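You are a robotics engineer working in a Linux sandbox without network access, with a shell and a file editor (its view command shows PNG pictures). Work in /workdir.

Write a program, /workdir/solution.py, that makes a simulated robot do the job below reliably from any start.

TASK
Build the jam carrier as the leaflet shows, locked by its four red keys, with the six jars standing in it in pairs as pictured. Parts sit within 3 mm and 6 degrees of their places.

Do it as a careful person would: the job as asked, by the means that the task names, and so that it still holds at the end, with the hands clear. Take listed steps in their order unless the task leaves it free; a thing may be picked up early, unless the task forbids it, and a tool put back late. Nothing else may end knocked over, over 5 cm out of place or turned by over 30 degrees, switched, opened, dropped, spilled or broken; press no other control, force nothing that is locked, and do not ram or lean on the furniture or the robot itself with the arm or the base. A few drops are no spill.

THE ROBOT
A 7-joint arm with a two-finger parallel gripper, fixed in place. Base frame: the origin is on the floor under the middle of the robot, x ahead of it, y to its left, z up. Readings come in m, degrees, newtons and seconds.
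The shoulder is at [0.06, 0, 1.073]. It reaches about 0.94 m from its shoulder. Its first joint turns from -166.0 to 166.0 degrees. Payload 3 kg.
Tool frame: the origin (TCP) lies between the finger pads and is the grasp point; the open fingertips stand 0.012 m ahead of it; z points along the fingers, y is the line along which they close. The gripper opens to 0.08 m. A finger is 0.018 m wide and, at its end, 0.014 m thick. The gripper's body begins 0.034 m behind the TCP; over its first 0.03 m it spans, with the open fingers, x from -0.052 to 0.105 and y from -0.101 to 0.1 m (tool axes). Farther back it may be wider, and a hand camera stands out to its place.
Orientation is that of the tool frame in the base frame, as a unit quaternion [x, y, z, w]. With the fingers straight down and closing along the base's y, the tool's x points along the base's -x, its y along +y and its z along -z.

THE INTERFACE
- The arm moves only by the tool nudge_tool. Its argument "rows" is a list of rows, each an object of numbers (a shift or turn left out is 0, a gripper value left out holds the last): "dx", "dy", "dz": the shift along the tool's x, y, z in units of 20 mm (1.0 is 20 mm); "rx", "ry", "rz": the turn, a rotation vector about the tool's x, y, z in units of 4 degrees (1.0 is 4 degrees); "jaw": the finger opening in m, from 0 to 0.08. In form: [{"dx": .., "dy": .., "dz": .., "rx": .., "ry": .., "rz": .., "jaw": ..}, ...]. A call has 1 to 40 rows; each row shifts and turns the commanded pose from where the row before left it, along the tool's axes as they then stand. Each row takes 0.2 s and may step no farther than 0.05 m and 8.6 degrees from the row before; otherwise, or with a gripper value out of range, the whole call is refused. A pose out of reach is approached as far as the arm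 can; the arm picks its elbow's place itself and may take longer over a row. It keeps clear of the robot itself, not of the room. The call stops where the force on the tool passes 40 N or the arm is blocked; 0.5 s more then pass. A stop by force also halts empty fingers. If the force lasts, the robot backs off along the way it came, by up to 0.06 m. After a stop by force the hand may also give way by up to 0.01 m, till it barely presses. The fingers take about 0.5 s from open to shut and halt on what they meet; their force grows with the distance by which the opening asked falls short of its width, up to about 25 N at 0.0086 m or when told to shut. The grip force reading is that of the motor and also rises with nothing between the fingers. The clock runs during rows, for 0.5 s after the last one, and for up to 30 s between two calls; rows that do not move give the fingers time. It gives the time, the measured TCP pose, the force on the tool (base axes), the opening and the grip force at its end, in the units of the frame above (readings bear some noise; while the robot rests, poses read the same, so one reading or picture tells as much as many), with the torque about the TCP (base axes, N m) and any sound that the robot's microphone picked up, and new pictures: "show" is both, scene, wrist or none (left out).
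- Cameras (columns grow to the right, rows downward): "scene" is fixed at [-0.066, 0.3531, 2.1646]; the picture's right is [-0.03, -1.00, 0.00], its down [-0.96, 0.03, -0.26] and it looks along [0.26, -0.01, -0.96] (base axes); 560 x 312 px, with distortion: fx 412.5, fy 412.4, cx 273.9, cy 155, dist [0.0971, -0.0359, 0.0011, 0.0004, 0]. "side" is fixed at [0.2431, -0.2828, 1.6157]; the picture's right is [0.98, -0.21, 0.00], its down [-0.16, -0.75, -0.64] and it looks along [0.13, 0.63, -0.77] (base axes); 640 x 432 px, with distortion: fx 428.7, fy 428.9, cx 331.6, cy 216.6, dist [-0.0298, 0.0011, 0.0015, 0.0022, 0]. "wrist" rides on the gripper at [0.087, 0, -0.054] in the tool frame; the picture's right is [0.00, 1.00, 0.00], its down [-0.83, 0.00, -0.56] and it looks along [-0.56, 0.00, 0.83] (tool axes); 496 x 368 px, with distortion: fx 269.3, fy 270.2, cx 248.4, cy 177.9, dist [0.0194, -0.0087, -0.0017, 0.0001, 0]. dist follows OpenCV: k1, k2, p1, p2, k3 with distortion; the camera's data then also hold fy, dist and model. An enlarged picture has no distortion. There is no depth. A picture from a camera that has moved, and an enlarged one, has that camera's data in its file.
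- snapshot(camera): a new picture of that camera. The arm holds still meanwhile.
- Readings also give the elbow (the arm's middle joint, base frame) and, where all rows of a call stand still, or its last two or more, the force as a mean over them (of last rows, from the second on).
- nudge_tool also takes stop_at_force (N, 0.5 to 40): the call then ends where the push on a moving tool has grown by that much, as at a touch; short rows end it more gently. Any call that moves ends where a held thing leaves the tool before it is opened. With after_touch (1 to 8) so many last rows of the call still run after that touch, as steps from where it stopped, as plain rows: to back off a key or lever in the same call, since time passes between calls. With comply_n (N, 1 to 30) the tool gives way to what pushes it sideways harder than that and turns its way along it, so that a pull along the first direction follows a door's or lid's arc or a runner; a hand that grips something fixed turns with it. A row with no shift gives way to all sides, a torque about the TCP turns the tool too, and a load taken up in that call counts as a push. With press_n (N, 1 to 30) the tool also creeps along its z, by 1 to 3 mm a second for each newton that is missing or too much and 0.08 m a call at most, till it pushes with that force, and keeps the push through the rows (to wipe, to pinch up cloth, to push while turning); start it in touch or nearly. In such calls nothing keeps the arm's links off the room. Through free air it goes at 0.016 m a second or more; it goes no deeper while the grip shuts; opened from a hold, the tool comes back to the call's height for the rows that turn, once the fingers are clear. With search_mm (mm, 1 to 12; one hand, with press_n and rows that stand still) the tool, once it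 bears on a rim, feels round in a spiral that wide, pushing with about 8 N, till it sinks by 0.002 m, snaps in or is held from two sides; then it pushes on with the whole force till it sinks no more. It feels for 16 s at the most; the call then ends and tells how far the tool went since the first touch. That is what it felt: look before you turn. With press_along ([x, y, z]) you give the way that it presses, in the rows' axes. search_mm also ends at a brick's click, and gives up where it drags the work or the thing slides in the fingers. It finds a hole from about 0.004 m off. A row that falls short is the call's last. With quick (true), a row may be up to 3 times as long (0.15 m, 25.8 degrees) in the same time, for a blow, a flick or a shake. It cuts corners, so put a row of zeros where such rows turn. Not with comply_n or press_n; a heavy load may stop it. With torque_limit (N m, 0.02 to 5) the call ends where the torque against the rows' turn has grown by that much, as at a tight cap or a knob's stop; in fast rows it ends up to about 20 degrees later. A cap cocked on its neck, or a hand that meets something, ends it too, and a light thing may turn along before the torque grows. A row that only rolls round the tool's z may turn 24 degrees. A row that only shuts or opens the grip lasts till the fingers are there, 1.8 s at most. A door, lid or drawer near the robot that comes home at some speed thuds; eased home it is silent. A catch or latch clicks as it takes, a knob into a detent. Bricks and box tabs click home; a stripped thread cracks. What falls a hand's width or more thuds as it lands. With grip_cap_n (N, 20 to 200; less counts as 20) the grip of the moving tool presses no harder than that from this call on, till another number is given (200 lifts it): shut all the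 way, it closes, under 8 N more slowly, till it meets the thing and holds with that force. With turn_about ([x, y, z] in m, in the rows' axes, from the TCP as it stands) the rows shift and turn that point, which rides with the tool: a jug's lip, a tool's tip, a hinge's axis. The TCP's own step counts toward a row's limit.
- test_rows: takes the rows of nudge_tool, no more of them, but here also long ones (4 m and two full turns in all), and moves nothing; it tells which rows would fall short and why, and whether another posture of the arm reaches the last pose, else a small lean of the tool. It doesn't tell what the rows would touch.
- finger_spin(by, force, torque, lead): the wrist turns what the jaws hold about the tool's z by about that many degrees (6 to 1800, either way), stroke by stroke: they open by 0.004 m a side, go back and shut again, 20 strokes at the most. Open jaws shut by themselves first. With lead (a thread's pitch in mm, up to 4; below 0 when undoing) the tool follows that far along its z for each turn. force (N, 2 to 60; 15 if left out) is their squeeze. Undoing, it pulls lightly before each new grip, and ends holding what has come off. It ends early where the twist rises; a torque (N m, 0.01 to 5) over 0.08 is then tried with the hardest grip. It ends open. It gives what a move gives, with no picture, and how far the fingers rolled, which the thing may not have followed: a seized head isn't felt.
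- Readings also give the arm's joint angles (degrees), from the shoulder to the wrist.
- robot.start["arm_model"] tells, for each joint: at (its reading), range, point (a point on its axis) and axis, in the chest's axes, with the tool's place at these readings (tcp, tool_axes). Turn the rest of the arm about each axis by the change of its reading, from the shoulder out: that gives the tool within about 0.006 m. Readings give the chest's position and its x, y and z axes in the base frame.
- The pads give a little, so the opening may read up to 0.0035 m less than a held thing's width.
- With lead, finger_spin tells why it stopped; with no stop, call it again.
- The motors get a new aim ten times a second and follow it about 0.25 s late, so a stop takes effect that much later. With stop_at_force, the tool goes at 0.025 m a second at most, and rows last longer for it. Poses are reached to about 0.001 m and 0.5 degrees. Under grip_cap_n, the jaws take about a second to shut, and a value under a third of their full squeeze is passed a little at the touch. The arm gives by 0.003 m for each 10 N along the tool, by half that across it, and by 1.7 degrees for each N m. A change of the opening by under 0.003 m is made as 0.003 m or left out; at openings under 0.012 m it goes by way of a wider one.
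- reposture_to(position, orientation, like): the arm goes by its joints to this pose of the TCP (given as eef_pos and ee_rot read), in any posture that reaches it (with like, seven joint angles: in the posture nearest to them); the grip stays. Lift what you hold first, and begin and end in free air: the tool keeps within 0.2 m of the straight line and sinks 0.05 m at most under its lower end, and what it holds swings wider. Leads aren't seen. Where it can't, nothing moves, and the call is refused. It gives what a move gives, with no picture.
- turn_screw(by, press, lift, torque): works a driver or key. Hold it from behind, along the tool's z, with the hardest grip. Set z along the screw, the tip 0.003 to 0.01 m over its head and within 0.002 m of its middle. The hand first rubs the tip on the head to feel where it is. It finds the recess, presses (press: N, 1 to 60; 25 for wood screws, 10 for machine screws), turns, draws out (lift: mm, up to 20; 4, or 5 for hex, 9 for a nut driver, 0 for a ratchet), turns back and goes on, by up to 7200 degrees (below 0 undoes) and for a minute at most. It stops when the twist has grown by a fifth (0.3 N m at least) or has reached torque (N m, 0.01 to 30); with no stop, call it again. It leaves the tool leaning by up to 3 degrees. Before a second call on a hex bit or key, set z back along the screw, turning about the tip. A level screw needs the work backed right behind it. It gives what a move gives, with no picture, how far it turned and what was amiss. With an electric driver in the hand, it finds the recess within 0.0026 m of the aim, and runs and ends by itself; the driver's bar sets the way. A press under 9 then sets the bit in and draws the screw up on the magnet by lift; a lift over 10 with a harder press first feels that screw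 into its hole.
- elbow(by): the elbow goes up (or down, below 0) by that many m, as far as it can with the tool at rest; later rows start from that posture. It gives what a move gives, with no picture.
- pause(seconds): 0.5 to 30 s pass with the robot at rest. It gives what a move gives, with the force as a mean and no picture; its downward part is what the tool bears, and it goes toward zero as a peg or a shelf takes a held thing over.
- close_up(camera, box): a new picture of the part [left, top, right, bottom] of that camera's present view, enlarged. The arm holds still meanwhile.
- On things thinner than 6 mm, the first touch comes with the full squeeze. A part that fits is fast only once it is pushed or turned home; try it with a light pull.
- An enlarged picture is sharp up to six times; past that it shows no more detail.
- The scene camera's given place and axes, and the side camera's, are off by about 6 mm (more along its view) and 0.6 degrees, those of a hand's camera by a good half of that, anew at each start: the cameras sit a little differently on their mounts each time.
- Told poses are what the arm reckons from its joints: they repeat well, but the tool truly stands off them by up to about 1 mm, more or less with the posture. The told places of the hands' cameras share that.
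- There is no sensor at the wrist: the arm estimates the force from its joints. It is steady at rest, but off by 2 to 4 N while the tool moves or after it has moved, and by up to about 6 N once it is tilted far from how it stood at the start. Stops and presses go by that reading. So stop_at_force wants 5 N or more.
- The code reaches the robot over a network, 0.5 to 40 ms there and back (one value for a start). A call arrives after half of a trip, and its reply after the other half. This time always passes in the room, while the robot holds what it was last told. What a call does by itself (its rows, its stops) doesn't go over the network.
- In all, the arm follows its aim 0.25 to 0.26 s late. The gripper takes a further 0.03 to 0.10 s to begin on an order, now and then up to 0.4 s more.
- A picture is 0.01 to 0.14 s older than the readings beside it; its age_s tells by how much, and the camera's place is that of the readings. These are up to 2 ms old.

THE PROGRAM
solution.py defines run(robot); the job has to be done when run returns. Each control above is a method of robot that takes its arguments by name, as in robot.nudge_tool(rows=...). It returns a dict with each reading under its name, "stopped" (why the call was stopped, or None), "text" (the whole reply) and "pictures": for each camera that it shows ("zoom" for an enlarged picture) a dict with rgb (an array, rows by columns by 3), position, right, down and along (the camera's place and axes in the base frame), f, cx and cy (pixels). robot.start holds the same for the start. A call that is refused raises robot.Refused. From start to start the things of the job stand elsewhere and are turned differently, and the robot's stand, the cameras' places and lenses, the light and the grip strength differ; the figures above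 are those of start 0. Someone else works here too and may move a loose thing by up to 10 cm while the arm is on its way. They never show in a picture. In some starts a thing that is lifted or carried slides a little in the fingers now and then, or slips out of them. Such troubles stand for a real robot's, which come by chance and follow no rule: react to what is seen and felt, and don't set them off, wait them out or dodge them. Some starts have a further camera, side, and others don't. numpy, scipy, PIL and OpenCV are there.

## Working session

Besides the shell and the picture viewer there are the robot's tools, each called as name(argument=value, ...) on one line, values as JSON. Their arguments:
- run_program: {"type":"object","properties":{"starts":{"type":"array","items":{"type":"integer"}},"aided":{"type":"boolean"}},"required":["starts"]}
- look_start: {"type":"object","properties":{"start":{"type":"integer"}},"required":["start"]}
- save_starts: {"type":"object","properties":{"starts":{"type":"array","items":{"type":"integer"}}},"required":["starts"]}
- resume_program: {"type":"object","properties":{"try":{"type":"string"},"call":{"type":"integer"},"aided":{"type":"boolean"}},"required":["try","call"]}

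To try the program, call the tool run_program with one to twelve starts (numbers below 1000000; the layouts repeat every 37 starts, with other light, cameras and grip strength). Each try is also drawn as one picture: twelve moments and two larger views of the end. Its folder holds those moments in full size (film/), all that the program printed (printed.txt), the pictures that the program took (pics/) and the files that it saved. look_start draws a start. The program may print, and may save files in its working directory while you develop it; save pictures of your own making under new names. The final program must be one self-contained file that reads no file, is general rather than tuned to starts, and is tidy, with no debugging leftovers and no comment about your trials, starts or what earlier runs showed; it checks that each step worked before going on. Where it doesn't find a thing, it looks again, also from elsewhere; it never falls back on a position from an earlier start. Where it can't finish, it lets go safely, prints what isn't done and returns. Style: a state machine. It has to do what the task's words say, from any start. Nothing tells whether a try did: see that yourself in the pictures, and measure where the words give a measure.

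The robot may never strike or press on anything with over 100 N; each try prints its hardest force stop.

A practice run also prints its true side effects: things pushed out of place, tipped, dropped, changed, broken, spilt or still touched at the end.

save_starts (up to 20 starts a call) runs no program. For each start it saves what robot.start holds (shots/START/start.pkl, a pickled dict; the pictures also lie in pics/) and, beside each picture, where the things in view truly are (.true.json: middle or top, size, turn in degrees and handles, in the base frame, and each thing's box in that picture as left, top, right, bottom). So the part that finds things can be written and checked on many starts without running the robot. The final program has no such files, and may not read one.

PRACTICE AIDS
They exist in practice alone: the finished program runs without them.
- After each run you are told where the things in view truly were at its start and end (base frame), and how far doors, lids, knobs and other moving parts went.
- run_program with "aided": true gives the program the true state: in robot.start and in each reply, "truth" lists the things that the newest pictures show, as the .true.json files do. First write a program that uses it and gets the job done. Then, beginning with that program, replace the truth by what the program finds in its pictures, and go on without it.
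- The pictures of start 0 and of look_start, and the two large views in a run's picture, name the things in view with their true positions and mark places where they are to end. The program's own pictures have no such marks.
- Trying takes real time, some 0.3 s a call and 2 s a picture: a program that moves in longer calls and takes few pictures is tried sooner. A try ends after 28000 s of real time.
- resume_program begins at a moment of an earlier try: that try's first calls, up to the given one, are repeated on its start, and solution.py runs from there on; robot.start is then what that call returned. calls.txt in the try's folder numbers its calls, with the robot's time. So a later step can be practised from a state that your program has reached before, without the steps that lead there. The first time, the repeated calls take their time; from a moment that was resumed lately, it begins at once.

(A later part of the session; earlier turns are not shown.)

```bash
cd /workdir && cat src/b_vision.py
```

```text
# ---------------------------------------------------------------- pictures

# Ranges of hue (degrees) and saturation in the plane of log(red / green) and log(blue / green), the table being grey,
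# each with the least brightness for which it holds.
HUES = dict(wood=[(-81, -47, 0.2, 0.9, 0), (-100, -47, 0.1, 0.4, 240)], brown=[(-52, -22, 0.17, 0.7, 0)],
            green=[(-168, -124, 0.22, 9, 0)], red=[(-14, 10, 0.45, 9, 0)], purple=[(30, 74, 0.22, 9, 0)],
            yellow=[(-98, -73, 0.36, 9, 0), (-80, -50, 0.8, 9, 0)])


def ramp(value, width):
    return np.clip(0.5 + value / width, 0, 1)


class Picture:
    """A picture without distortion, with the camera's pose and the hand's parts that are in front."""

    def __init__(self, data, tool, mount, in_front=(), grey=(0, 0)):
        rgb = np.ascontiguousarray(data['rgb'])
        self.f = np.array([data['f'], data.get('fy', data['f'])], float)
        self.c = np.array([data['cx'], data['cy']], float)
        self.size = np.array(rgb.shape[1::-1])
        if np.any(data.get('dist', 0)):
            K = np.array([[self.f[0], 0, self.c[0]], [0, self.f[1], self.c[1]], [0, 0, 1]])
            maps = cv2.initUndistortRectifyMap(K, np.array(data['dist'], float), None, K, rgb.shape[1::-1], cv2.CV_32F)
            rgb = cv2.remap(rgb, *maps, cv2.INTER_CUBIC, borderMode=cv2.BORDER_REPLICATE)
        self.rgb = cv2.GaussianBlur(rgb.astype(np.float32), (0, 0), 0.6)
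        self.tool, self.camera = tool, tool @ mount
        self.in_front, self.grey = list(in_front), grey
        self.maps = {}

    def project(self, points):
        v = (points - self.camera[:3, 3]) @ self.camera[:3, :3]
        return v[..., :2] / np.maximum(v[..., 2:], 1.0) * self.f + self.c

    def shows(self, pixels, border=2):
        return ((pixels > border) & (pixels < self.size - 1 - border)).all(-1)

    def ray(self, pixels):
        return unit(np.concatenate([(pixels - self.c) / self.f, np.ones(np.shape(pixels)[:-1] + (1,))], -1)
                    @ self.camera[:3, :3].T)

    def chroma(self):
        light = np.log(cv2.GaussianBlur(self.rgb, (0, 0), 0.6).clip(0) + 6)
        return light[..., [0, 2]] - light[..., [1]] - np.float32(self.grey)

    def colour(self, name):
        """How much each pixel is of that colour, from 0 to 1."""
        if name not in self.maps:
            chroma = self.chroma()
            hue, saturation = heading(chroma.transpose(2, 0, 1)), np.linalg.norm(chroma, axis=2)
            light = self.rgb.max(2)
            if name == 'paper':
                share = ramp(0.2 - saturation, 0.08) * ramp(light / np.median(light[saturation < 0.1]) - 1.17, 0.12)
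            else:
                share = np.max([ramp(np.minimum(hue - low, high - hue), 6) * (light >= bright)
                                * ramp(np.minimum(saturation - least, most - saturation), 0.1)
                                for low, high, least, most, bright in HUES[name]], 0)
            self.maps[name] = share.astype(np.float32)
        return self.maps[name]

    def coloured(self, shape, T, colour, others):
        """For each point of a shape that should be in plain view, how much it is of that colour."""
        points, eye = apply(T, shape.skin), self.camera[:3, 3]
        points = points[(((shape.normals @ T[:3, :3].T) * unit(eye - points)).sum(1) > 0.3) & self.shows(self.project(points), 6)]
        points = points[~hidden_by(others + self.in_front, points, eye)]
        return sample(self.colour(colour), self.project(points)) if len(points) else np.empty(0)

    def silhouette(self, bodies, grow=0):
        mask = np.zeros(self.size[::-1], np.uint8)
        for shape, T in bodies:
            for prism in shape.prisms:
                low, high = (self.project(apply(T, prism.lift(prism.a, h))) for h in (prism.low, prism.high))
                ahead = prism.following
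                faces = [low[prism.outer], high[prism.outer]] + list(np.stack([low, low[ahead], high[ahead], high], 1))
                for face in faces:
                    cv2.fillPoly(mask, [np.clip(face * 8, -8e4, 8e4).astype(np.int32)], 1, shift=3)
        return cv2.dilate(mask, np.ones((2 * grow + 1,) * 2, np.uint8)) > 0

    def edge_distance(self, colour):
        """For each of eight directions, how many pixels it is to the nearest such edge beside that colour."""
        if ('edges', colour) not in self.maps:
            light = np.log(cv2.GaussianBlur(self.rgb, (0, 0), 0.8).clip(0) + 25) * 1000
            gu, gv = cv2.Sobel(light, -1, 1, 0), cv2.Sobel(light, -1, 0, 1)
            best = np.hypot(gu, gv).argmax(2)[..., None]
            gu, gv = (np.take_along_axis(g, best, 2)[..., 0] for g in (gu, gv))
            edge = cv2.Canny(gu.astype(np.int16), gv.astype(np.int16), 130, 260, L2gradient=True) > 0
            if colour is not None:
                edge &= cv2.dilate(self.colour(colour), np.ones((5, 5))) > 0.4
            turn = np.degrees(np.arctan2(gv, gu))
            self.maps['edges', colour] = np.stack([
                cv2.distanceTransform((~(edge & (np.abs(wrap(turn - 22.5 * k, 180)) < 26))).astype(np.uint8),
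                                      cv2.DIST_L2, 3) for k in range(8)]).clip(0, 255).round().astype(np.uint8)
        return self.maps['edges', colour]

    def near_edge(self, colour, pixels, normals, spread):
        """From 0 to 1, how near each pixel is to an edge beside that colour whose normal has about that heading."""
        u, v = np.clip(pixels + 0.5, 0, self.size - 1).astype(int).transpose(2, 0, 1)
        return np.exp(-0.5 * (self.edge_distance(colour)[np.round(normals / 22.5).astype(int) % 8, v, u] / spread) ** 2)


def sample(image, pixels):
    flat = pixels.reshape(-1, 2).astype(np.float32)
    padded = np.resize(flat, (-(-len(flat) // 1000), 1000, 2))
    values = cv2.remap(image, padded, None, cv2.INTER_LINEAR, borderMode=cv2.BORDER_REPLICATE)
    return values.reshape((-1,) + image.shape[2:])[:len(flat)].reshape(pixels.shape[:-1] + image.shape[2:])


class Edges:
    """The points on a shape's edges that a picture should show."""

    def __init__(self, picture, shape, T, others=(), spacing=4.0):
        self.picture = picture
        eye = apply(inv(T), picture.camera[:3, 3])
        rim = shape.rim
        view = unit(eye - rim[:, :3])
        first, second = (view * rim[:, 6:9]).sum(1), (view * rim[:, 9:12]).sum(1)
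        outline = (first > 0) != (second > 0)
        keep = outline | ((first > 0) & (second > 0) & (rim[:, 12] == 0))
        keep &= picture.shows(picture.project(apply(T, rim[:, :3])), 4)
        rim, outline = rim[keep], outline[keep]
        points = apply(T, rim[:, :3])
        step = picture.project(apply(T, rim[:, :3] + rim[:, 3:6] * shape.pitch)) - picture.project(points)
        run = np.floor(np.cumsum(np.minimum(np.linalg.norm(step, axis=1), spacing)) / spacing)
        keep = np.diff(run, prepend=-1) > 0
        keep[keep] = ~shape.hides(rim[keep, :3] + 0.2 * (rim[keep, 6:9] + rim[keep, 9:12]), eye)
        rim, outline, step = rim[keep], outline[keep], step[keep]
        out, across = rim[:, 6:9] + rim[:, 9:12], np.cross(rim[:, 3:6], eye - rim[:, :3])
        bulge = unit(np.where(outline[:, None], across * (across * out).sum(1, keepdims=True), out))
        rim[:, :3] += rim[:, 13:] * (bulge - 2 * out / (out * out).sum(1, keepdims=True))
        points = apply(T, rim[:, :3])
        pixels = picture.project(points)
        normal = unit(step[:, ::-1] * (1, -1))
        outward = picture.project(apply(T, rim[:, :3] + rim[:, 6:9] + rim[:, 9:12])) - pixels
        normal *= np.where((normal * outward).sum(1) < 0, -1, 1)[:, None]
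        depth = np.linalg.norm(points - picture.camera[:3, 3], axis=1)
        keep = np.ones(len(points), bool)
        for side in (-2.5, 2.5):
            beside = picture.camera[:3, 3] + picture.ray(pixels + side * normal) * (depth - 1.5)[:, None]
            keep &= ~hidden_by(list(others) + picture.in_front, beside, picture.camera[:3, 3])
        self.local, self.outline = rim[keep, :3], outline[keep]
        self.pixels, self.normal, self.scale = pixels[keep], normal[keep], picture.f[0] / depth[keep]
        self.count = int(keep.sum())

    def read(self, colour=None, reach=2.0):
        """Reads the contrast along a short line across each point."""
        half = int(np.clip(reach * np.median(self.scale), 4, 30))
        self.offsets = np.arange(-half - 1, half + 1.1, 0.5)
        line = self.pixels[:, None] + self.normal[:, None] * self.offsets[:, None]
        along = self.normal[:, None, ::-1] * (1, -1)
        profile = sum(sample(self.picture.rgb, line + k * along) for k in (-1.2, 0, 1.2)) / 3
        self.change = change = np.linalg.norm(profile[:, 4:] - profile[:, :-4], axis=2)
        contrast = change / (np.linalg.norm(profile[:, 4:] + profile[:, :-4], axis=2) / 2 + 40)
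        self.offsets, line = self.offsets[2:-2], line[:, 2:-2]
        self.strength = contrast ** 2 / (contrast ** 2 + 0.06 ** 2) * self.picture.shows(line)
        if colour is not None:
            own = self.picture.colour(colour)
            self.strength *= 0.25 + 0.75 * np.maximum(sample(own, line - 1.5 * self.normal[:, None]),
                                                      sample(own, line - 3.0 * self.normal[:, None]))
        self.strength[:, [0, -1]] = 0
        self.strength[:, 1:-1] *= (change[:, 1:-1] >= change[:, :-2]) & (change[:, 1:-1] > change[:, 2:])
        return self

    def predicted(self, T):
        return ((self.picture.project(apply(T, self.local)) - self.pixels) * self.normal).sum(1)

    def match(self, predicted, spread):
        """The offset of the likeliest edge near each predicted offset, and how much it counts."""
        miss = (self.offsets - predicted[:, None]) / (spread * np.hypot(self.scale, 1.5))[:, None]
        merit = self.strength * np.exp(-0.5 * miss ** 2)
        rows, best = np.arange(self.count), np.clip(merit.argmax(1), 1, len(self.offsets) - 2)
        a, b, c = (self.change[rows, best + k] for k in (-1, 0, 1))
        return self.offsets[best] + 0.25 * np.clip((a - c) / np.minimum(a - 2 * b + c, -1e-6), -1, 1), merit[rows, best]

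    def nearness(self, poses, colour, blur):
        """For each pose, how well the points lie on like edges of the picture."""
        pixels = self.picture.project(self.local @ poses[:, :3, :3].transpose(0, 2, 1) + poses[:, None, :3, 3])
        near = self.picture.near_edge(colour, pixels, heading(self.normal.T), np.hypot(blur * self.scale, 0.9))
        return (near * np.where(self.outline, 1.0, 0.5)).sum(1)


def slopes(predict, size=6):
    base = predict(np.zeros(size))
    return base, np.stack([(predict(0.01 * e) - base) / 0.01 for e in np.eye(size)], 1)


class Fit:
    """A shape's pose from its edges in some pictures.

    The first guess is trusted to within `slack`: three shifts and three turns in the axes of `frame`.
    `support` tells what share of the outline was found, and `latest` what share in the last picture.
    """

    def __init__(self, shape, guess, pictures, slack, frame=None, others=(), colour=None):
        self.shape, self.pictures, self.others, self.colour = shape, pictures, others, colour
        self.frame = guess @ shift(*shape.middle) if frame is None else frame
        self.within = inv(self.frame) @ guess
        self.slack = np.array(slack, float)
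        self.six = np.zeros(6)
        self.support, self.latest, self.seen = 0.0, 0.0, 0
        self._scan()
        for spreads in ((1.0, 0.8, 0.6), (0.6, 0.45, 0.45)):
            edges = [e.read(colour) for e in self._edges(4.0)]
            for spread in spreads if edges else ():
                self._refine(edges, spread)

    @property
    def pose(self):
        return self._at(self.six)

    def _at(self, six):
        return self.frame @ motion(six) @ self.within

    def _edges(self, spacing):
        edges = [Edges(p, self.shape, self.pose, self.others, spacing) for p in self.pictures]
        return [e for e in edges if e.count > 3]

    def _scan(self):
        """Tries many poses within the slack, in ever smaller clouds round the best."""
        random = np.random.default_rng(0)
        lever = np.r_[1, 1, 1, np.full(3, np.radians(self.shape.radius))]
        width = np.max(self.slack * lever)
        leaders = np.zeros((1, 6))
        while width > 0.6:
            edges = self._edges(4.0)
            total = sum(e.count for e in edges)
            if not edges:
                return
            if total > 240:
                edges = self._edges(total / 50)
            count = 2000 if len(leaders) == 1 else 900
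            cloud = random.normal(size=(count, 6)) * np.minimum(self.slack, width / lever)
            trials = np.vstack([leaders, np.resize(leaders, (count, 6)) + cloud])
            width /= 3
            poses = self._at(trials)
            score = sum(e.nearness(poses, self.colour, width) for e in edges) / sum(e.count for e in edges)
            score -= 0.004 * ((trials / self.slack) ** 2).sum(1)
            leaders = []
            while len(leaders) < 20 and score.max() > -np.inf:
                leaders.append(trials[score.argmax()])
                score[np.linalg.norm((trials - leaders[-1]) * lever, axis=1) < 1.5 * width] = -np.inf
            self.six = leaders[0]

    def _refine(self, edges, spread):
        H, g = np.diag(self.slack ** -2.0), -self.six / self.slack ** 2
        merits = []
        for e in edges:
            predicted, J = slopes(lambda d: e.predicted(self._at(self.six + d)))
            found, merit = e.match(predicted, spread)
            weight = merit / (0.8 ** 2 + (0.5 * e.scale) ** 2)
            H, g = H + J.T @ (J * weight[:, None]), g + J.T @ (weight * (found - predicted))
            merits.append(merit[e.outline])
        self.six = self.six + np.linalg.solve(H, g)
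        self.latest = merits[-1].sum() / max(len(merits[-1]), 1)
        merits = np.concatenate(merits)
        self.support, self.seen = merits.sum() / max(len(merits), 1), len(merits)


class Search:
    """Looks for a shape of some colour anywhere on a round patch of the table.

    `known` lists the things found so far as shape, pose and colour: what they cover tells nothing.
    """

    def __init__(self, pictures, colour, known, middle, radius):
        self.pictures, self.colour, self.middle, self.radius = pictures, colour, np.asarray(middle, float), radius
        self.known = [(shape, T) for shape, T, _ in known]
        self.random = np.random.default_rng(0)
        self.evidence = []
        for p in pictures:
            own = p.colour(colour)
            blind = p.silhouette(p.in_front + [(s, T) for s, T, c in known if c in (colour, 'paper')], 2)
            blind |= p.silhouette(self.known) & (own < 0.5)
            blind[[0, -1]] = blind[:, [0, -1]] = True
            self.evidence.append((2 * own - 1) * ~blind)

    def _seeds(self, heights):
        """As many places as heights are given: where the colour shows, if it is so high over the table. None if it shows nowhere."""
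        rays = [(p.camera[:3, 3], p.ray(np.argwhere(evidence > 0.3)[:, ::-1])) for p, evidence in zip(self.pictures, self.evidence)]
        rays = np.vstack([np.c_[np.broadcast_to(eye, ways.shape), ways][ways[:, 2] < -0.05] for eye, ways in rays])
        if not len(rays):
            return []
        rays = self.random.choice(rays, (40, len(heights)))
        places = rays[..., :3] + rays[..., 3:] * ((self.middle[2] + heights - rays[..., 2]) / rays[..., 5])[..., None]
        places = places[np.linalg.norm((places - self.middle)[..., :2], axis=2) < self.radius]
        return np.resize(places, (len(heights), 3)) if len(places) else []

    def _overlap(self, skin, trials):
        """For each trial pose: the share of the surface that shows in the colour less the share that shows outside it."""
        turns, places = trials[:, :3, :3].transpose(0, 2, 1), trials[:, :3, 3]
        points, normals = skin[:, :3] @ turns + places[:, None], skin[:, 3:] @ turns
        score = np.zeros(len(trials))
        for p, evidence in zip(self.pictures, self.evidence):
            facing = (normals @ unit(p.camera[:3, 3] - places)[..., None])[..., 0].clip(0)
            score += (sample(evidence, p.project(points)) * facing).mean(1)
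        possible = (np.linalg.norm((places - self.middle)[:, :2], axis=1) < self.radius) & (points[..., 2].min(1) > self.middle[2] - 3)
        return np.where(possible, 2 * score, -np.inf)

    def _outline(self, rim, trials, blur):
        """For each trial pose: the share of its edges that lie on like edges of the pictures."""
        turns, places = trials[:, :3, :3].transpose(0, 2, 1), trials[:, :3, 3]
        points, score = rim[:, :3] @ turns + places[:, None], np.zeros(len(trials))
        for p in self.pictures:
            view = p.camera[:3, 3] - places
            first, second = [(rim[:, k:k + 3] @ turns @ view[..., None])[..., 0] > 0 for k in (6, 9)]
            pixels = p.project(points)
            step = p.project(points + rim[:, 3:6] @ turns) - pixels
            weight = np.where(first != second, 1, 0.5 * first * (rim[:, 12] == 0)) * np.linalg.norm(step, axis=2)
            spread = np.hypot(blur * p.f[0] / np.linalg.norm(view, axis=1, keepdims=True), 0.9)
            near = p.near_edge(self.colour, pixels, heading(step.T).T + 90, spread) * p.shows(pixels)
            score += (near * weight).sum(1) / weight.sum(1).clip(1)
        return score

    def guesses(self, shape, rest, period, most, tumbled):
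        """The likeliest poses of the shape resting so on the table or, if tumbled, tilted from that and lying on anything.

        Many random poses each climb toward a better match in ever smaller steps, and the worst are dropped on the way.
        """
        def rate(poses, blur):
            poses = poses.astype(np.float32)
            return self._overlap(skin, poses) + (self._outline(rim, poses, blur) if tumbled else 0)

        random, count = self.random, 9000 if tumbled else 1500
        skin = np.float32(random.permutation(np.c_[shape.skin - shape.middle, shape.normals])[:100])
        rim = np.float32(random.permutation(np.c_[shape.rim[:, :3] - shape.middle, shape.rim[:, 3:]])[:90])
        raised = np.where(random.random(count) < 0.7, random.exponential(20, count), random.uniform(20, 130, count))
        places = self._seeds(apply(rest, shape.middle)[2] + tumbled * raised)
        if not len(places):
            return []
        places += random.normal(size=(count, 3)) * (0.3 * shape.radius * tumbled) * (1, 1, 0)
        trials = motion(np.c_[places, np.zeros((count, 2)), random.uniform(0, period, count)])
        trials = trials @ motion(tumbled * random.normal(size=(count, 6)) * (0, 0, 0, 22, 22, 0)) @ pose(rest[:3, :3])
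        scores, climbers = rate(trials, 0.1 * shape.radius), 60 * most if tumbled else 10 * most
        for share in np.geomspace(0.25, 0.02, 14 if tumbled else 6):
            width, angle = share * shape.radius, np.degrees(share)
            leaders = self._distinct(trials, scores, 0.25 * shape.radius, shape.radius, int(climbers * (4 * share) + 2 * most))
            if not len(leaders):
                return []
            size = (len(leaders), count // 3 // len(leaders) + 2)
            steps = random.normal(size=size + (6,)) * random.uniform(0.1, 1, size + (1,)) * (np.arange(size[1]) > 0)[:, None]
            steps = motion(steps.reshape(-1, 6) * (width, width, tumbled * width, 1.5 * tumbled * angle, 1.5 * tumbled * angle, angle))
            trials = np.repeat(leaders, size[1], axis=0)
            trials[:, :3, :3], trials[:, :3, 3] = steps[:, :3, :3] @ trials[:, :3, :3], trials[:, :3, 3] + steps[:, :3, 3]
            scores = rate(trials, 0.4 * width)
            best = scores.reshape(size).argmax(1) + size[1] * np.arange(size[0])
            trials, scores = trials[best], scores[best]
        return [T @ shift(*-shape.middle) for T in self._distinct(trials, scores, 0.3 * shape.radius, shape.radius, most)]

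    @staticmethod
    def _distinct(trials, score, gap, lever, most):
        score, best = score.copy(), []
        marks = (trials[:, :3] * np.r_[np.full(3, 0.7 * lever), 1]).reshape(len(trials), -1)
        while len(best) < most and score.max() > -np.inf:
            best.append(score.argmax())
            score[((marks - marks[best[-1]]) ** 2).sum(1) < gap ** 2] = -np.inf
        return trials[best]

    def fill(self, shape, T):
        """How well the colour fills the shape's picture and ends at its outline."""
        inside, outside = [], []
        for p, evidence in zip(self.pictures, self.evidence):
            mask = p.silhouette([(shape, T)]).astype(np.uint8)
            inside.append(evidence[cv2.erode(mask, np.ones((3, 3))) > 0])
            outside.append(evidence[cv2.dilate(mask, np.ones((9, 9))) > cv2.dilate(mask, np.ones((3, 3)))])
        inside, outside = np.concatenate(inside), np.concatenate(outside)
        return (inside > 0).sum() / ((inside != 0).sum() + 20) - (outside > 0).sum() / ((outside != 0).sum() + 20)

    def fit(self, shape, guess, tumbled):
        """A fit from one guess, with a `merit` from 0 to 1."""
        loose = 2 + 0.04 * shape.radius
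        turn = min(np.degrees(loose / shape.radius), 8)
        slack = (loose, loose, loose, 8, 8, turn) if tumbled else (loose, loose, 0.5, 0.2, 0.2, turn)
        fit = Fit(shape, guess, self.pictures, slack, shift(*apply(guess, shape.middle)), self.known, self.colour)
        fit.merit = (fit.support + self.fill(shape, fit.pose)) / 2 - 0.06 * tumbled
        return fit
```

```bash
cd /workdir && cat src/d_world.py
```

```text
# ---------------------------------------------------------------- the things

UPRIGHT = np.eye(4)
BOTH_WAYS = (UPRIGHT, spin(Z, 180))


def grasp(x, z, lean=0.0, back=0.0):
    """The tool's pose on a part, closing along the part's y. A positive lean lifts the camera."""
    return shift(x, 0, z) @ DOWN @ spin(Y, lean) @ shift(0, 0, -back)


def tip_depth(lean):
    """How far the fingertips reach below the TCP."""
    return 9 * np.sin(np.radians(abs(lean))) + 12 * np.cos(np.radians(lean))


def resting(shape, turn):
    """The pose of a shape that lies on the table, turned so."""
    return shifted(turn, -apply(turn, shape.corners)[:, 2].min() * Z)


# A way for the hand to a part: the number of the part's pose, and how much of the way runs along the fingers, not upright.
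Access = collections.namedtuple('Access', 'number back', defaults=(0, 0))
# A grasp with its cost, the width of what it grips and how much wider the fingers open. The planner adds `pick` and `drop`.
Hold = collections.namedtuple('Hold', 'cost pose width room pick drop', defaults=(14, Access(), Access()))
Slot = collections.namedtuple('Slot', 'rack y width lean', defaults=[0])


class Kind:
    """A sort of thing: how it looks, the grasps that build it in and the hand's span round it.

    `rests` are the ways it can be put down, the handiest first; `regrips` are further grasps to turn it from one to another.
    `double` is a turn after which it looks nearly the same.
    """

    def __init__(self, name, shape, colour, count=1, grasps=(), regrips=(), rests=(), period=180, sight=None, span=(0, 0),
                 double=None):
        self.name, self.shape, self.colour, self.count, self.sight = name, shape, colour, count, sight or shape
        self.grasps, self.regrips, self.period, self.double = list(grasps), list(regrips), period, double
        self.rests = [UPRIGHT] + [resting(shape, turn) for turn in rests]
        self.reach = np.array([(x, y, 0) for x in (-1, 0, 1) for y in (-1, 0, 1)]) * np.r_[span, 0]
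        self.turns = [spin(Z, a) for a in range(0, 360, max(period, 10))]


ON_EDGE, ON_FACE, ON_HEAD = spin(Y, 90), spin(X, 90), spin(X, 180)
KEY_GRASPS = [Hold(cost, grasp(x, z, lean), 16) for cost, x, z, lean in (
    (0, -5, 35, 0), (0.3, -6, 35, -20), (0.5, -8, 38, -41), (0.5, -10, 38, -38), (1, -10.5, 38, -42), (1, 0, 41, 0),
    (1, 3, 35, 25), (1.5, 8, 37, 45), (1, -10, 33, -60), (1, -8, 30, -75), (1.5, -7, 30, -90), (2, 10, 33, 60), (2, 7, 30, 90))]
KEY_REGRIPS = [Hold(hold.cost + 1, spin(Z, 90) @ hold.pose, 16) for hold in KEY_GRASPS + [
    Hold(cost, grasp(x, z, lean), 16) for cost, x, z, lean in ((2, -9.5, 8, -118), (3, 9.5, 7, 143), (2, 0, 8, 180))]] + [
    Hold(4 + back / 4, spin(Z, turn) @ grasp(0, 29, lean, back), 16, 10)
    for turn in (0, 90) for lean in range(-160, 181, 20) for back in (5.5, 9, 12)] + [
    Hold(6 + abs(lean) / 30, shift(0, 0, 19) @ spin(Z, turn) @ inv(ON_FACE) @ way @ grasp(0, tip_depth(lean) - 6, lean), 38)
    for turn in (0, 90) for way in BOTH_WAYS for lean in (0, 25, -25, 45, -45)]
JAR_GRASPS = [Hold(abs(lean) / 15, grasp(0, 72, lean, abs(lean) / 20), 45) for lean in (0, 8, 15, -15, 22, 30, -30, 45, -45)]
JAR_REGRIPS = [Hold(2 + abs(abs(lean) - 50) / 20, grasp(0, z, lean, 5), 52)
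               for z, lean in ((47, 45), (47, -45), (45, 60), (45, -60), (45, 75), (25, 135), (25, -135))] + [
    Hold(7, grasp(0, z, lean, 7), 52, 10) for z in (22, 42) for lean in (70, 90, 110, -70, -90, -110)]
END_GRASPS = [Hold(abs(lean) / 8, grasp(0, 152, lean), 10) for lean in (0, 10, -10, 20, -20, 30, -30, 45, -45, 60, -60)]
END_REGRIPS = [Hold(y, shift(0, y, 151.75) @ inv(ON_FACE) @ turn @ DOWN, 14.5, 3.2) for y in (8.5, 11) for turn in BOTH_WAYS]
BAR_GRASPS = [Hold(abs(lean + 18) / 10, grasp(-20, 15, lean, abs(lean) / 10), 20) for lean in (-18, -10, 0, 15, 30)]
ROLLED = shift(0, 0, 8) @ inv(ON_FACE) @ shift(0, 0, -8)
BAR_REGRIPS = [Hold(3 + abs(lean) / 10, ROLLED @ grasp(x, 16, lean, abs(lean) / 10), 16) for x in (0, 30) for lean in (0, 20, -20, 40)]


def plate(name, shape, colour, count, grasps):
    """A kind of thin plate. One that lies flat is taken by its edges, stood on end in the rack and then taken by its faces."""
    length, half, height = shape.high
    flip = shift(0, 0, height) @ ON_HEAD
    faces = [Hold(3 + 2 * abs(share) + abs(lean - 45) / 30, grasp(share * length, height - 5, lean), 2 * half)
             for share in (0, 0.3, -0.3, 0.7, -0.7) for lean in (60, 45, 30, 0, -20)]
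    edges = [Hold(4 + abs(share - 0.15) + abs(lean) / 30 + up / 5, side @ shift(0, 0, height / 2) @ inv(ON_FACE)
                  @ grasp(share * length, up - half + tip_depth(lean), lean), height, 10)
             for side in (UPRIGHT, flip @ spin(Z, 180)) for share in (0.15, -0.15, 0.6, -0.6)
             for lean in (0, 20, -20, 40, -40) for up in (-3, 1, 2)]
    return Kind(name, shape, colour, count, [Hold(cost, hold, 2 * half) for cost, hold in grasps],
                faces + [hold._replace(pose=flip @ hold.pose) for hold in faces] + edges, [ON_EDGE, ON_FACE], double=flip)


CARRIER_FLOOR = Kind('floor', FLOOR, 'wood', 1, [Hold(0, grasp(x, 20) @ turn, 48) for x in (-111, 111) for turn in BOTH_WAYS])
CARRIER_END = Kind('end', END, 'wood', 2, END_GRASPS, END_REGRIPS, [ON_FACE])
CARRIER_SIDE = plate('side', SIDE, 'green', 2, [(abs(x + 33) / 20 + abs(lean) / 8, grasp(x, 38, lean))
                                                for x in (-33, -10, 15) for lean in (0, 15, -15)])
LONG_DIVIDER = plate('long divider', LONG, 'wood', 1, [(abs(x - 22) / 4, grasp(x, 35)) for x in (20, 22, 24)])
SHORT_DIVIDER = plate('short divider', SHORT, 'wood', 2, [(0, grasp(x, 39, lean)) for x in (35, 38, 41) for lean in (38, 42, 46, 50)])
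HANDLE_BAR = Kind('bar', BAR, 'wood', 1, BAR_GRASPS, BAR_REGRIPS, [ON_FACE], span=(55, 105), double=ROLLED)
HANDLE_BAR.turns += [turn @ resting(BAR, ON_HEAD) for turn in BOTH_WAYS]
RED_KEY = Kind('key', KEY, 'red', 4, KEY_GRASPS, KEY_REGRIPS, [ON_EDGE, ON_FACE, ON_HEAD], span=(50, 50), double=spin(Z, 90))
JARS = [Kind(name + ' jar', JAR, colour, 2, JAR_GRASPS, JAR_REGRIPS, [ON_EDGE, ON_HEAD], period=1, sight=LID)
        for name, colour in (('damson', 'purple'), ('quince', 'yellow'), ('tomato', 'red'))]
RACK_OF_ENDS = Kind('rack of the ends', END_RACK, 'brown')
RACK_OF_SIDES = Kind('rack of the sides', SIDE_RACK, 'brown')
KEY_BLOCK = Kind('key block', BLOCK, 'wood')
STANDING_LEAFLET = Kind('leaflet', LEAFLET, 'paper', period=360)
KINDS = [CARRIER_FLOOR, RACK_OF_SIDES, RACK_OF_ENDS, *JARS, KEY_BLOCK, HANDLE_BAR, STANDING_LEAFLET, RED_KEY]
RACKED = {RACK_OF_ENDS: [(CARRIER_END, 0, -25), (CARRIER_END, 0, 25)],
          RACK_OF_SIDES: [(CARRIER_SIDE, 0, 20), (CARRIER_SIDE, 0, 60), (LONG_DIVIDER, 0, -20),
                          (SHORT_DIVIDER, -71, -60), (SHORT_DIVIDER, 71, -60)]}
PLATES = (CARRIER_SIDE, LONG_DIVIDER, SHORT_DIVIDER)
SLOTS = [Slot(RACK_OF_ENDS, -25, 11), Slot(RACK_OF_ENDS, 25, 11), Slot(RACK_OF_SIDES, 60, 9), Slot(RACK_OF_SIDES, 20, 9),
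         Slot(RACK_OF_SIDES, -20, 5), Slot(RACK_OF_SIDES, -60, 5)]
LOADED_CARRIER = Kind('carrier', HUNG_SIDES, 'green')


class Thing:
    """`seat` is the pose in the carrier, once the thing is built in."""

    def __init__(self, kind, T):
        self.kind, self.shape, self.pose, self.seat = kind, kind.shape, T, None

    @property
    def middle(self):
        return apply(self.pose, self.shape.middle)

    @property
    def corners(self):
        return apply(self.pose, self.shape.corners)

    @property
    def stance(self):
        """The number of the rest that the thing is in; one more than there are if it is tilted."""
        likeness = [max(self.pose[2, :3] @ (rest @ turn)[2, :3] for turn in self.kind.turns) for rest in self.kind.rests]
        return int(np.argmax(likeness + [0.98]))

    @property
    def sight(self):
        """The part of the shape by which the thing is best seen."""
        return self.kind.sight if self.pose[2, 2] > 0.9 else self.shape

    @property
    def level_frame(self):
        """A frame at the thing's middle with z up and x along the thing."""
        along = self.pose[:3, 0] if abs(self.pose[2, 0]) < 0.7 else self.pose[:3, 2]
        return shift(*self.middle) @ spin(Z, heading(along))


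class World:
    """What is known of the things on the table."""

    def __init__(self, table):
        self.table, self.things = table, []
        self.floor = self.outline = None

    def of(self, kind):
        return [t for t in self.things if t.kind is kind]

    def built(self):
        return [t for t in self.things if t.seat is not None]

    def bodies(self, *but):
        return [(t.shape, t.pose) for t in self.things if t not in but]

    def known(self, *but):
        return [(t.shape, t.pose, t.kind.colour) for t in self.things if t not in but]

    def obstacles(self, *but):
        return Obstacles(self.bodies(*but), self.table)

    def add(self, kind, T):
        thing = Thing(kind, T)
        self.things.append(thing)
        self.things += [Thing(part, T @ shift(x, y, 8)) for part, x, y in RACKED.get(kind, ())]
        if kind is CARRIER_FLOOR:
            self.floor, thing.seat = thing, UPRIGHT
        return thing

    @property
    def bar(self):
        return self.of(HANDLE_BAR)[0]

    def note(self, thing, T):
        """Takes note of a thing's pose. The bar counts as built in wherever it hangs in an end."""
        if thing is self.floor:
            self.place_carrier(T)
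        thing.pose = T
        if thing.kind is HANDLE_BAR:
            thing.seat = inv(self.floor.pose) @ T if self.ends_passed() else None

    def ends_passed(self):
        """The number of ends that the bar passes through."""
        holes = apply(inv(self.bar.pose) @ self.floor.pose, [(-95, 0, 136), (95, 0, 136)])
        return (np.abs(holes - BAR.middle) < (121, 7, 7)).all(1).sum()

    def place_carrier(self, T):
        for thing in self.built():
            thing.pose = T @ thing.seat

    def inside(self, points, beyond=0.0):
        """How far each point is within the outline of the things as first found, widened on the sides away from the robot."""
        normals, offsets = self.outline[:, :2], self.outline[:, 2]
        return -(points[..., :2] @ normals.T + offsets - beyond * (offsets < 0)).max(-1)


def calibrate(pictures, floor):
    """The hand camera's true mount and the floor's pose: roughly from the floor's edges, then with the finger pads' too."""
    still = copy.copy(pictures[0])
    still.rgb, still.maps, still.tool, still.in_front = np.median([p.rgb for p in pictures], 0), {}, UPRIGHT, []
    slack, best = np.array([4, 4, 7, 0.4, 0.4, 0.4, 20, 20, 20, 0.01, 0.01, 10]), np.zeros(12)

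    def placed(picture, x):
        picture.camera = picture.tool @ CAMERA @ motion(x[:6])
        return UPRIGHT if picture is still else floor @ motion(x[6:])

    def misses(x):
        return np.concatenate([x / slack] + [weight * (edges.predicted(placed(edges.picture, x)) - found)
                                             for edges, found, weight in sightings])

    for used, loose in ((pictures, 5), (pictures + [still], 2)):
        sightings = []
        for picture in used:
            shape, spacing, weight = (PADS, 2.0, 3) if picture is still else (FLOOR, 4.0, 1)
            fit = Fit(shape, placed(picture, best), [picture], (loose, loose, 5, 0.3, 0.3, loose / 5))
            if fit.support > 0.4 and fit.seen > 20:
                edges = Edges(picture, shape, fit.pose, spacing=spacing).read()
                found, merit = edges.match(np.zeros(edges.count), 0.5)
                sightings.append((edges, found, np.sqrt(merit * weight)))
        for _ in range(4):
            miss, J = slopes(lambda d: misses(best + d), 12)
            best = best - np.linalg.lstsq(J, miss, rcond=None)[0]
    if len(sightings) < 5 or sightings[-1][0].picture is not still or misses(best).std() > 0.7:
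        raise Trouble('the pictures of the floor do not agree')
    return CAMERA @ motion(best[:6]), floor @ motion(best[6:])


def table_grey(pictures):
    """The colour cast of the camera, from the grey table that fills most of its view."""
    chroma = np.vstack([p.chroma()[::4, ::4].reshape(-1, 2) + p.grey for p in pictures])
    grey = np.zeros(2)
    for reach in (0.2, 0.1, 0.06):
        grey = np.median(chroma[np.linalg.norm(chroma - grey, axis=1) < reach], 0)
    return tuple(grey)


def recognise(kind, pictures, known, middle, radius, fallen=False, hints=()):
    """The likeliest pose of a thing of that kind on a patch of the table, or None; `hints` are poses worth a try."""
    def search(shape, colour, where=middle, reach=radius, least=0.45):
        rests = kind.rests if fallen or kind is RED_KEY else kind.rests[:1]
        patch, fits = Search(pictures, colour, known, where, reach), []
        for most, tumbled in [(2, False), (4, False), (8, False)] + [(4, True)] * fallen:
            if not any(fit.merit > least + 0.15 + 0.2 * tumbled for fit in fits):
                guesses = [T for rest in rests for T in patch.guesses(shape, rest, 360 if rests[1:] else kind.period, most, tumbled)]
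                fits += [fit for fit in (patch.fit(shape, T, tumbled) for T in guesses) if fit.support > least / 2]
        fits += [patch.fit(shape, T, True) for T in hints]
        best = max(fits, key=lambda fit: fit.merit, default=None)
        return best.pose if best and best.merit > least else None

    if kind is RACK_OF_ENDS:
        return search(RACKED_ENDS, 'wood')
    if kind is RACK_OF_SIDES:
        plate = search(RACK_PLATE, 'brown', least=0.1)
        sides = None if plate is None else search(RACKED_SIDES, 'green', plate[:3, 3], 120, 0.3)
        return None if sides is None else min(sides, sides @ shift(0, 80) @ spin(Z, 180), key=lambda T: apart(T, plate)[0])
    return search(kind.shape, kind.colour, least=0.2 if kind in JARS else 0.45)
```

```bash
cd /workdir && sed -n 1,380p src/f_job.py
```

```text
# ---------------------------------------------------------------- the job

PATIENCE, MOST_TRIES = 8, 20
LIFT = 35.0
SLIDES = ('drag', *BAR_SHOVES)
AROUND = np.vstack([np.eye(3), -np.eye(3)])
SIDEWAYS = ((-40, -65, -15, -95, -125), (40, 65, 15, 95, 125))


class Job:
    """The state machine. Each state is a method that returns the next state, or None at the end."""

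    def __init__(self, robot):
        self.robot, self.arm = robot, Arm(robot)
        self.world = World(self.arm.kinematics.shoulder[2] - 333)
        self.planner = Planner(self.world, self.arm.kinematics)
        self.steps = leaflet_steps()
        self.may_drag = True
        self.move = self.held = self.last_look = None
        self.troubles, self.lost, self.tries = [], [], 0

    def run(self, state):
        while state:
            try:
                state = state()
            except Trouble as trouble:
                self.troubles.append(trouble)
                state = self.recover if len(self.troubles) < PATIENCE + 3 else self.give_up

    # ------------------------------------------------------------ moving

    @property
    def carried(self):
        return None if self.held is None else self.move.thing

    def go(self, *poses, **how):
        if not self.arm.move(*poses, **how):
            raise Trouble(f'the hand did not get through: {self.arm.stopped}')

    def travel(self, goal, onward):
        """Goes to a pose by a clear way, ready to go on to another."""
        arm = self.arm
        load = self.carried and (self.carried.shape, self.held)
        route = self.planner.route(arm.aim, arm.joints, goal, onward, max(arm.gap, arm.jaw), self.world.obstacles(self.carried), load)
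        if route is None:
            raise Trouble('there is no clear way for the arm')
        if not arm.follow(route, goal):
            raise Trouble(f'the arm was stopped on its way: {arm.stopped}')

    def holding(self, T):
        """The tool's pose that brings the held part to a pose in the carrier."""
        return self.world.floor.pose @ T @ inv(self.held)

    def destination(self):
        return self.world.floor.pose @ self.move.entry if self.move.step else self.move.entry

    def in_carrier(self):
        """The held part's pose in the carrier."""
        return inv(self.world.floor.pose) @ self.arm.tool @ self.held

    def put(self, T, up=0.0, **how):
        self.go(self.holding(shifted(T, up * Z)), **how)

    def push(self, T, speed=15):
        """Moves the held part toward a pose in the carrier until it is there or meets something."""
        self.arm.move(self.holding(T), speed=speed, feel=8, free=False)
        self.check_grip()

    def wiggle(self, start, end, swings, strokes):
        """Feeds the held part slowly from one pose to another while swinging it, so that it finds a narrow opening.

        After trouble it swings wider.
        """
        wider = 1 + min(len(self.troubles), 2) / 2
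        swings = itertools.cycle([wider * sense * swing for swing in swings for sense in (1, -1)])
        self.put(start, speed=25, free=False)
        poses = [shifted(between(start, end, (k + 1) / (strokes + 1)), next(swings)) for k in range(strokes)] + [end]
        self.go(*map(self.holding, poses), speed=6.5, free=False)

    def check_grip(self):
        if self.arm.gap < self.move.width / 2:
            raise Trouble(f'the {self.move.thing.kind.name} is not in the fingers')

    # ------------------------------------------------------------ looking

    def outward(self, azimuth, reach):
        return np.r_[self.arm.kinematics.shoulder[:2], self.world.table] + reach * level(azimuth)

    def look_at(self, target, distance, turns, elevations=(56, 68), points=None, thing=None):
        """A picture of a place, from the direction that shows the thing best; turn 0 looks away from the robot."""
        ahead = heading(target - self.arm.kinematics.shoulder)
        tool = self.planner.view(target, distance, [ahead + turn for turn in turns], elevations, thing)
        if tool is None:
            return []
        self.travel(tool, tool)
        if not self.carried and self.arm.gap < 75:
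            self.arm.open(80)
        return [self.arm.picture(points)]

    def look_round(self, target, distance, **how):
        return [picture for turns in SIDEWAYS for picture in self.look_at(target, distance, turns, **how)]

    def look_over_table(self, distance=530, turn=0):
        """Pictures of the whole table, and the middle of what they show."""
        scene = self.robot.start['pictures']['scene']
        eye, along = np.array(scene['position']) * 1000, np.array(scene['along'])
        ahead = heading(eye + along * (self.world.table - eye[2]) / along[2] - self.arm.kinematics.shoulder)
        return self.outward(ahead, 600), [picture for side, reach in ((44, 580), (22, 720), (0, 560), (-22, 720), (-44, 580))
                                          for picture in self.look_at(self.outward(ahead + side, reach), distance, (turn,), (70,))]

    def sight(self, thing, pictures, loose, turn=UPRIGHT):
        """Fits a thing that stands still, taking it to be within `loose` of where it is thought to be, or turned from there."""
        guess = thing.pose @ turn
        guess[2, 3] += thing.corners[:, 2].min() - apply(guess, thing.shape.corners)[:, 2].min()
        yaw = 0.01 if thing.sight is LID else min(np.degrees(loose / thing.shape.radius), 2 * loose)
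        return Fit(thing.sight, guess, pictures, (loose, loose, 0.8, 0.3, 0.3, yaw), thing.level_frame,
                   self.world.bodies(thing), thing.kind.colour)

    def see_carrier(self, pictures, slack, but=()):
        """Finds where the carrier stands now, leaving out some kinds of parts; the slack is along it and across it."""
        world = self.world
        parts = [t for t in world.built() if t.kind not in [*JARS, HANDLE_BAR, RED_KEY, *but]]
        guess = shift(*world.floor.pose[:2, 3], world.table) @ spin(Z, heading(world.floor.pose[:3, 0]))
        fit = Fit(Group([(t.shape, t.seat) for t in parts]), guess, pictures, (*slack, 0.7, 0.1, 0.1, slack[1] / 2),
                  guess, world.bodies(*parts))
        if fit.support < 0.3:
            raise Trouble('the carrier is not where it was', world.floor)
        world.place_carrier(fit.pose)

    def see_bar(self, pictures):
        """Finds how the bar hangs in the carrier, level or tipped in one end; tells whether it is there."""
        bar = self.world.bar
        hole = self.world.floor.pose @ shift(np.copysign(95, apply(bar.seat, BAR.middle)[0]), 0, 136)
        fits = [Fit(BAR, bar.pose, pictures, (along, 1, 1, 0.5, tilt, 0.5), frame, self.world.bodies(bar), HANDLE_BAR.colour)
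                for along, tilt, frame in ((3, 0.5, None), (25, 0.5, None), (12, 5, hole))]
        fit = max(fits, key=lambda f: f.support - 0.02 * fits.index(f))
        if fit.support > 0.45:
            self.world.note(bar, fit.pose)
        return fit.support > 0.45

    def see_held(self, picture):
        """Finds how the part sits in the fingers, where it can shift and pivot; tells whether it is seen there."""
        thing, tool = self.move.thing, self.arm.tool
        fits = []
        for shifts, pivot in ((1, 1), (5, 6), (12, 20)):
            if not fits or fits[-1].support < 0.65:
                fits.append(Fit(thing.sight, tool @ self.held, [picture], (shifts, 0.2, shifts, 0.2, pivot, 0.2), tool,
                                self.world.bodies(thing), None if thing.kind in JARS else thing.kind.colour))
        fit = max(fits, key=lambda f: f.support - 0.1 * fits.index(f))
        if fit.support > 0.42:
            self.held, thing.pose = inv(tool) @ fit.pose, fit.pose
        return fit.support > 0.42

    def observe(self, *places, slack=(1.5, 1.5)):
        """Measures the held part and the carrier in one picture that shows the part and these points of the carrier."""
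        self.check_grip()
        part = apply(self.in_carrier(), self.move.thing.shape.corners)
        picture = self.arm.picture(apply(self.world.floor.pose, np.vstack([part, *places])))
        if not self.see_held(picture):
            raise Trouble(f'the {self.move.thing.kind.name} is not to be seen in the fingers')
        self.see_carrier([picture], slack)
        return picture

    def miss(self, T, points=None):
        """How far the held part, or these points of it, are off a pose in the carrier."""
        points = self.move.thing.shape.corners if points is None else points
        return np.linalg.norm(apply(self.in_carrier(), points) - apply(T, points), axis=1).max()

    def expect(self, T, within, points=None):
        if self.miss(T, points) > within:
            raise Trouble(f'the {self.move.thing.kind.name} does not go in')

    def watch(self, pictures):
        """Checks that the loose things in view are where they were."""
        for thing in self.planner.movable():
            seen = np.concatenate([[]] + [picture.coloured(thing.sight, thing.pose, thing.kind.colour, self.world.bodies(thing))
                                          for picture in pictures])
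            if len(seen) > 25 and seen.mean() < 0.25:
                raise Trouble(f'the {thing.kind.name} is not where it was', thing)

    def study(self, thing):
        """Finds from close by how a thing stands or lies."""
        world, middle, size = self.world, thing.middle, thing.shape.radius
        block = world.of(KEY_BLOCK)[0].pose
        for x in BLOCK_HOLES if thing.kind is RED_KEY and middle[2] < world.table + 28 else ():
            if np.linalg.norm((apply(block, (x, 0, 0)) - middle)[:2]) < 14:
                thing.pose = block @ shift(x, 0, 4)
                return
        pictures = self.look_round(middle, 230 + size, elevations=(48, 58, 70), points=middle + (size + 10) * AROUND, thing=thing)
        hints = [thing.pose @ turn for turn in (UPRIGHT, thing.kind.double) if turn is not None]
        T = recognise(thing.kind, pictures, world.known(thing), np.r_[middle[:2], world.table], 25, True, hints) if pictures else None
        if T is not None:
            thing.pose = T

    # ------------------------------------------------------------ states: finding and fetching

    def survey(self):
        """Looks over the table, calibrates the hand camera and finds everything."""
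        world, arm = self.world, self.arm
        world.things.clear()
        again = len(self.troubles)
        middle, pictures = self.look_over_table(530 - 25 * (again % 3), 25 * ((again + 1) % 3 - 1))
        arm.grey = table_grey(pictures)
        for picture in pictures:
            picture.grey, picture.camera = arm.grey, picture.tool @ CAMERA
        floor = recognise(CARRIER_FLOOR, pictures, [], middle, 650)
        if floor is None:
            raise Trouble('the floor is not to be seen')
        for turn, elevation in ((-70, 66), (0, 60), (70, 66)):
            pictures += self.look_at(floor[:3, 3], 400, (turn, 0.7 * turn), (elevation, 76))
        arm.mount, floor = calibrate(pictures, floor)
        world.table = middle[2] = floor[2, 3]
        for picture in pictures:
            picture.camera = picture.tool @ arm.mount
        world.add(CARRIER_FLOOR, floor)
        for kind in KINDS:
            while len(world.of(kind)) < kind.count:
                behind = self.outward(heading(middle - arm.kinematics.shoulder), 870)
                T = recognise(kind, pictures, world.known(), *((behind, 300) if kind is STANDING_LEAFLET else (middle, 650)))
                if T is None:
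                    raise Trouble(f'the {kind.name} is not to be seen')
                world.add(kind, T)
        for key in world.of(RED_KEY):
            self.study(key)
        world.outline = ConvexHull(np.vstack([t.corners[:, :2] for t in world.things])).equations
        self.troubles.clear()
        return self.choose

    def due(self):
        """The next step. The bar's steps go by where it is, so that it is taken up again if it shifts."""
        listed = self.steps[0] if self.steps else None
        if listed and listed.method != 'pin_bar':
            return listed
        if self.world.bar.seat is None:
            return THREAD_BAR
        if self.world.ends_passed() < 2:
            return PUSH_BAR
        off = abs(apply(self.world.bar.seat, BAR.middle)[0])
        return CENTRE_BAR if off > (3 if listed else 1) + 0.2 * self.tries else listed

    def choose(self):
        self.tries += 1
        if self.tries > MOST_TRIES:
            self.troubles.append(Trouble('moving things about leads nowhere'))
        if len(self.troubles) >= PATIENCE or self.tries > MOST_TRIES:
            return self.give_up
        step = self.due()
        if step is None:
            return self.inspect
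        self.move = self.planner.next_move(step, self.may_drag)
        if self.move is None:
            self.lost += [t for t in self.world.of(step.kind) if t.seat is None]
            raise Trouble(f'no way is found to bring the {step.kind.name} to its place')
        thing = self.move.thing
        self.world.note(thing, thing.pose @ thing.kind.turns[self.move.hold.pick.number])
        return self.locate

    def locate(self):
        """Comes down over the thing, looking twice on the way. A plate, which is then seen edge on, is first seen from the side."""
        arm, hold, thing = self.arm, self.move.hold, self.move.thing
        before, pictures = hold.pose @ shift(0, 0, -hold.pick.back), []
        if thing.kind in PLATES and thing.stance == 0:
            across = heading(thing.pose[:3, 1]) - heading(thing.middle - arm.kinematics.shoulder)
            turns = sorted((wrap(across + side + turn) for side in (0, 180) for turn in (0, 25, -25)), key=abs)
            pictures = self.look_at(thing.middle, 270, turns, (60, 72), thing.corners, thing)
        arm.jaw = hold.width + hold.room
        self.travel(shifted(thing.pose @ before, HOVER * Z), thing.pose @ hold.pose)
        self.watch([arm.picture()])
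        for height, loose in ((35, 5), (25, 1.5)):
            pictures.append(arm.picture(np.vstack([thing.corners + d for d in 2 * loose * AROUND])))
            fit = self.sight(thing, pictures, loose)
            other = fit if thing.kind.double is None else self.sight(thing, pictures, loose, thing.kind.double)
            if other.support > max(fit.support + 0.1, 0.55):
                thing.pose = other.pose
                raise Trouble(f'the {thing.kind.name} is turned another way than it seemed')
            if fit.latest < 0.35:
                raise Trouble(f'the {thing.kind.name} is not where it was', thing)
            thing.pose = fit.pose
            self.go(shifted(thing.pose @ before, height * Z), speed=4 * height)
        return self.rake if self.move.method == 'rake' else self.grip

    def rake(self):
        """Presses the shut fingers on a thing and draws it over the table; it is then looked for anew."""
        arm, move, thing = self.arm, self.move, self.move.thing
        goal = thing.pose @ move.hold.pose
        self.go(goal @ shift(0, 0, -move.hold.pick.back), goal, speed=40)
        arm.move(shifted(goal, -12 * Z), speed=12, feel=6, free=False)
        arm.wipe((apply(move.entry, thing.shape.middle) - thing.middle) * (1, 1, 0), 8)
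        self.go(shifted(arm.aim, 25 * Z), speed=40)
        self.go(shifted(arm.aim, (HOVER - 25) * Z))
        thing.pose = move.entry
        self.lost.append(thing)
        return self.search

    def grip(self):
        arm, move, thing = self.arm, self.move, self.move.thing
        goal = thing.pose @ move.hold.pose
        if move.hold.pick.back:
            self.go(goal @ shift(0, 0, -move.hold.pick.back), speed=50)
        if thing.corners[:, 2].max() < self.world.table + 12:
            arm.move(shifted(goal, -4 * Z), speed=15, feel=6, free=False)
            self.go(shifted(arm.tool, 0.5 * Z), free=False)
        else:
            arm.move(goal, speed=25, feel=10)
        if apart(arm.tool, goal)[0] > 3.5:
            raise Trouble(f'the fingers met something on their way to the {thing.kind.name}', thing)
        arm.open(0)
        if abs(arm.gap - move.width + 0.7) > 1.5 + 0.06 * move.width:
            raise Trouble(f'the fingers have not got the {thing.kind.name}', thing)
        off = six_of(inv(arm.tool) @ goal) * (1, 0, 1, 0, 1, 0)
        self.held = motion(off) @ inv(move.hold.pose)
        if move.method == 'slide_on':
            seat, entry = min(move.step.goals, key=lambda goal: apart(goal[0], self.in_carrier())[1])
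            if np.less(apart(seat, self.in_carrier()), (38, 15)).all():
                move.seat, move.entry = seat, entry
                return self.slide_home
        return getattr(self, move.method) if move.method in SLIDES else self.lift

    def lift(self):
        """Lifts the part, unless it is caught in something."""
        arm, thing, start = self.arm, self.move.thing, self.arm.aim
        lifted = arm.move(shifted(start, LIFT * Z), speed=25, feel=12 + 3 * len(self.troubles))
        self.check_grip()
        if not lifted:
            arm.move(start, speed=25, free=False)
            self.let_go()
            raise Trouble(f'the {thing.kind.name} is caught', thing)
        return self.carry

    def carry(self):
        """Looks at the part in the fingers; one that has slid too far there is put down to be taken anew."""
        move = self.move
        seen = self.see_held(self.arm.picture(apply(self.arm.tool @ self.held, move.thing.shape.corners)))
        room = self.world.obstacles(move.thing).clearance(self.destination() @ inv(self.held), move.width)
        return self.bring if room > -1.5 and (seen or move.step is None) else self.put_away

    def bring(self):
        move = self.move
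        tool = (leant(move.slot, -1) if move.slot else UPRIGHT) @ self.destination() @ inv(self.held)
        hovers = [self.destination() @ T @ inv(self.held) for T in move.step.hovers] if move.step else [shifted(tool, 45 * Z)]
        self.travel(hovers[self.arm.kinematics.solve(hovers)[1].argmax()], tool)
        return getattr(self, move.method)

    # ------------------------------------------------------------ states: placing

    def drag(self):
        """Slides the floor over the table to the site."""
        world = self.world
        to_hand = inv(world.floor.pose) @ self.arm.aim
        self.go(*[T @ to_hand for T in self.planner.drag_path(self.move.entry)[1:]], speed=50)
        self.may_drag = False
        return self.release

    def set_down(self):
        arm, thing = self.arm, self.move.thing
        seen = self.see_held(arm.picture(apply(arm.tool @ self.held, thing.shape.corners)))
        tool = self.move.entry @ inv(self.held)
        self.go(shifted(tool, (12 if seen else 40) * Z), speed=80)
        arm.move(shifted(tool, -0.5 * Z), speed=12, feel=8, free=False)
        self.check_grip()
        return self.roll_over if thing.kind is HANDLE_BAR and abs(self.move.entry[2, 2]) < 0.5 else self.release

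    def roll_over(self):
        """Tips the bar from its side onto its face, with one fingertip that follows its upper edge."""
        arm, move = self.arm, self.move
        self.let_go(24)
        start, obstacles = shifted(arm.tool, (self.world.table + 26.5 - arm.tool[2, 3]) * Z), self.world.obstacles(move.thing)
        across = unit(np.cross(Z, move.entry[:3, 0]))
        way = max(across, -across, key=lambda side: obstacles.clearance(shifted(start, 35 * side), arm.gap))
        touch = shifted(start, ((arm.gap - move.width) / 2 + 1) * way)
        self.go(start, speed=25)
        self.go(*[shifted(touch, far * way + up * Z) for far, up in ((0, 0), (4.5, 3.6), (10, 6), (16, 6.8), (20, 6.8))], speed=12)
        edge = shift(*move.thing.middle[:2], self.world.table) @ shift(*8 * way)
        move.entry = move.thing.pose = edge @ spin(np.cross(Z, way), 90) @ inv(edge) @ move.entry
        return self.withdraw

    def slot_in(self):
        """Stands a plate in a slot of a rack and leans it most of the way to where it will rest."""
```

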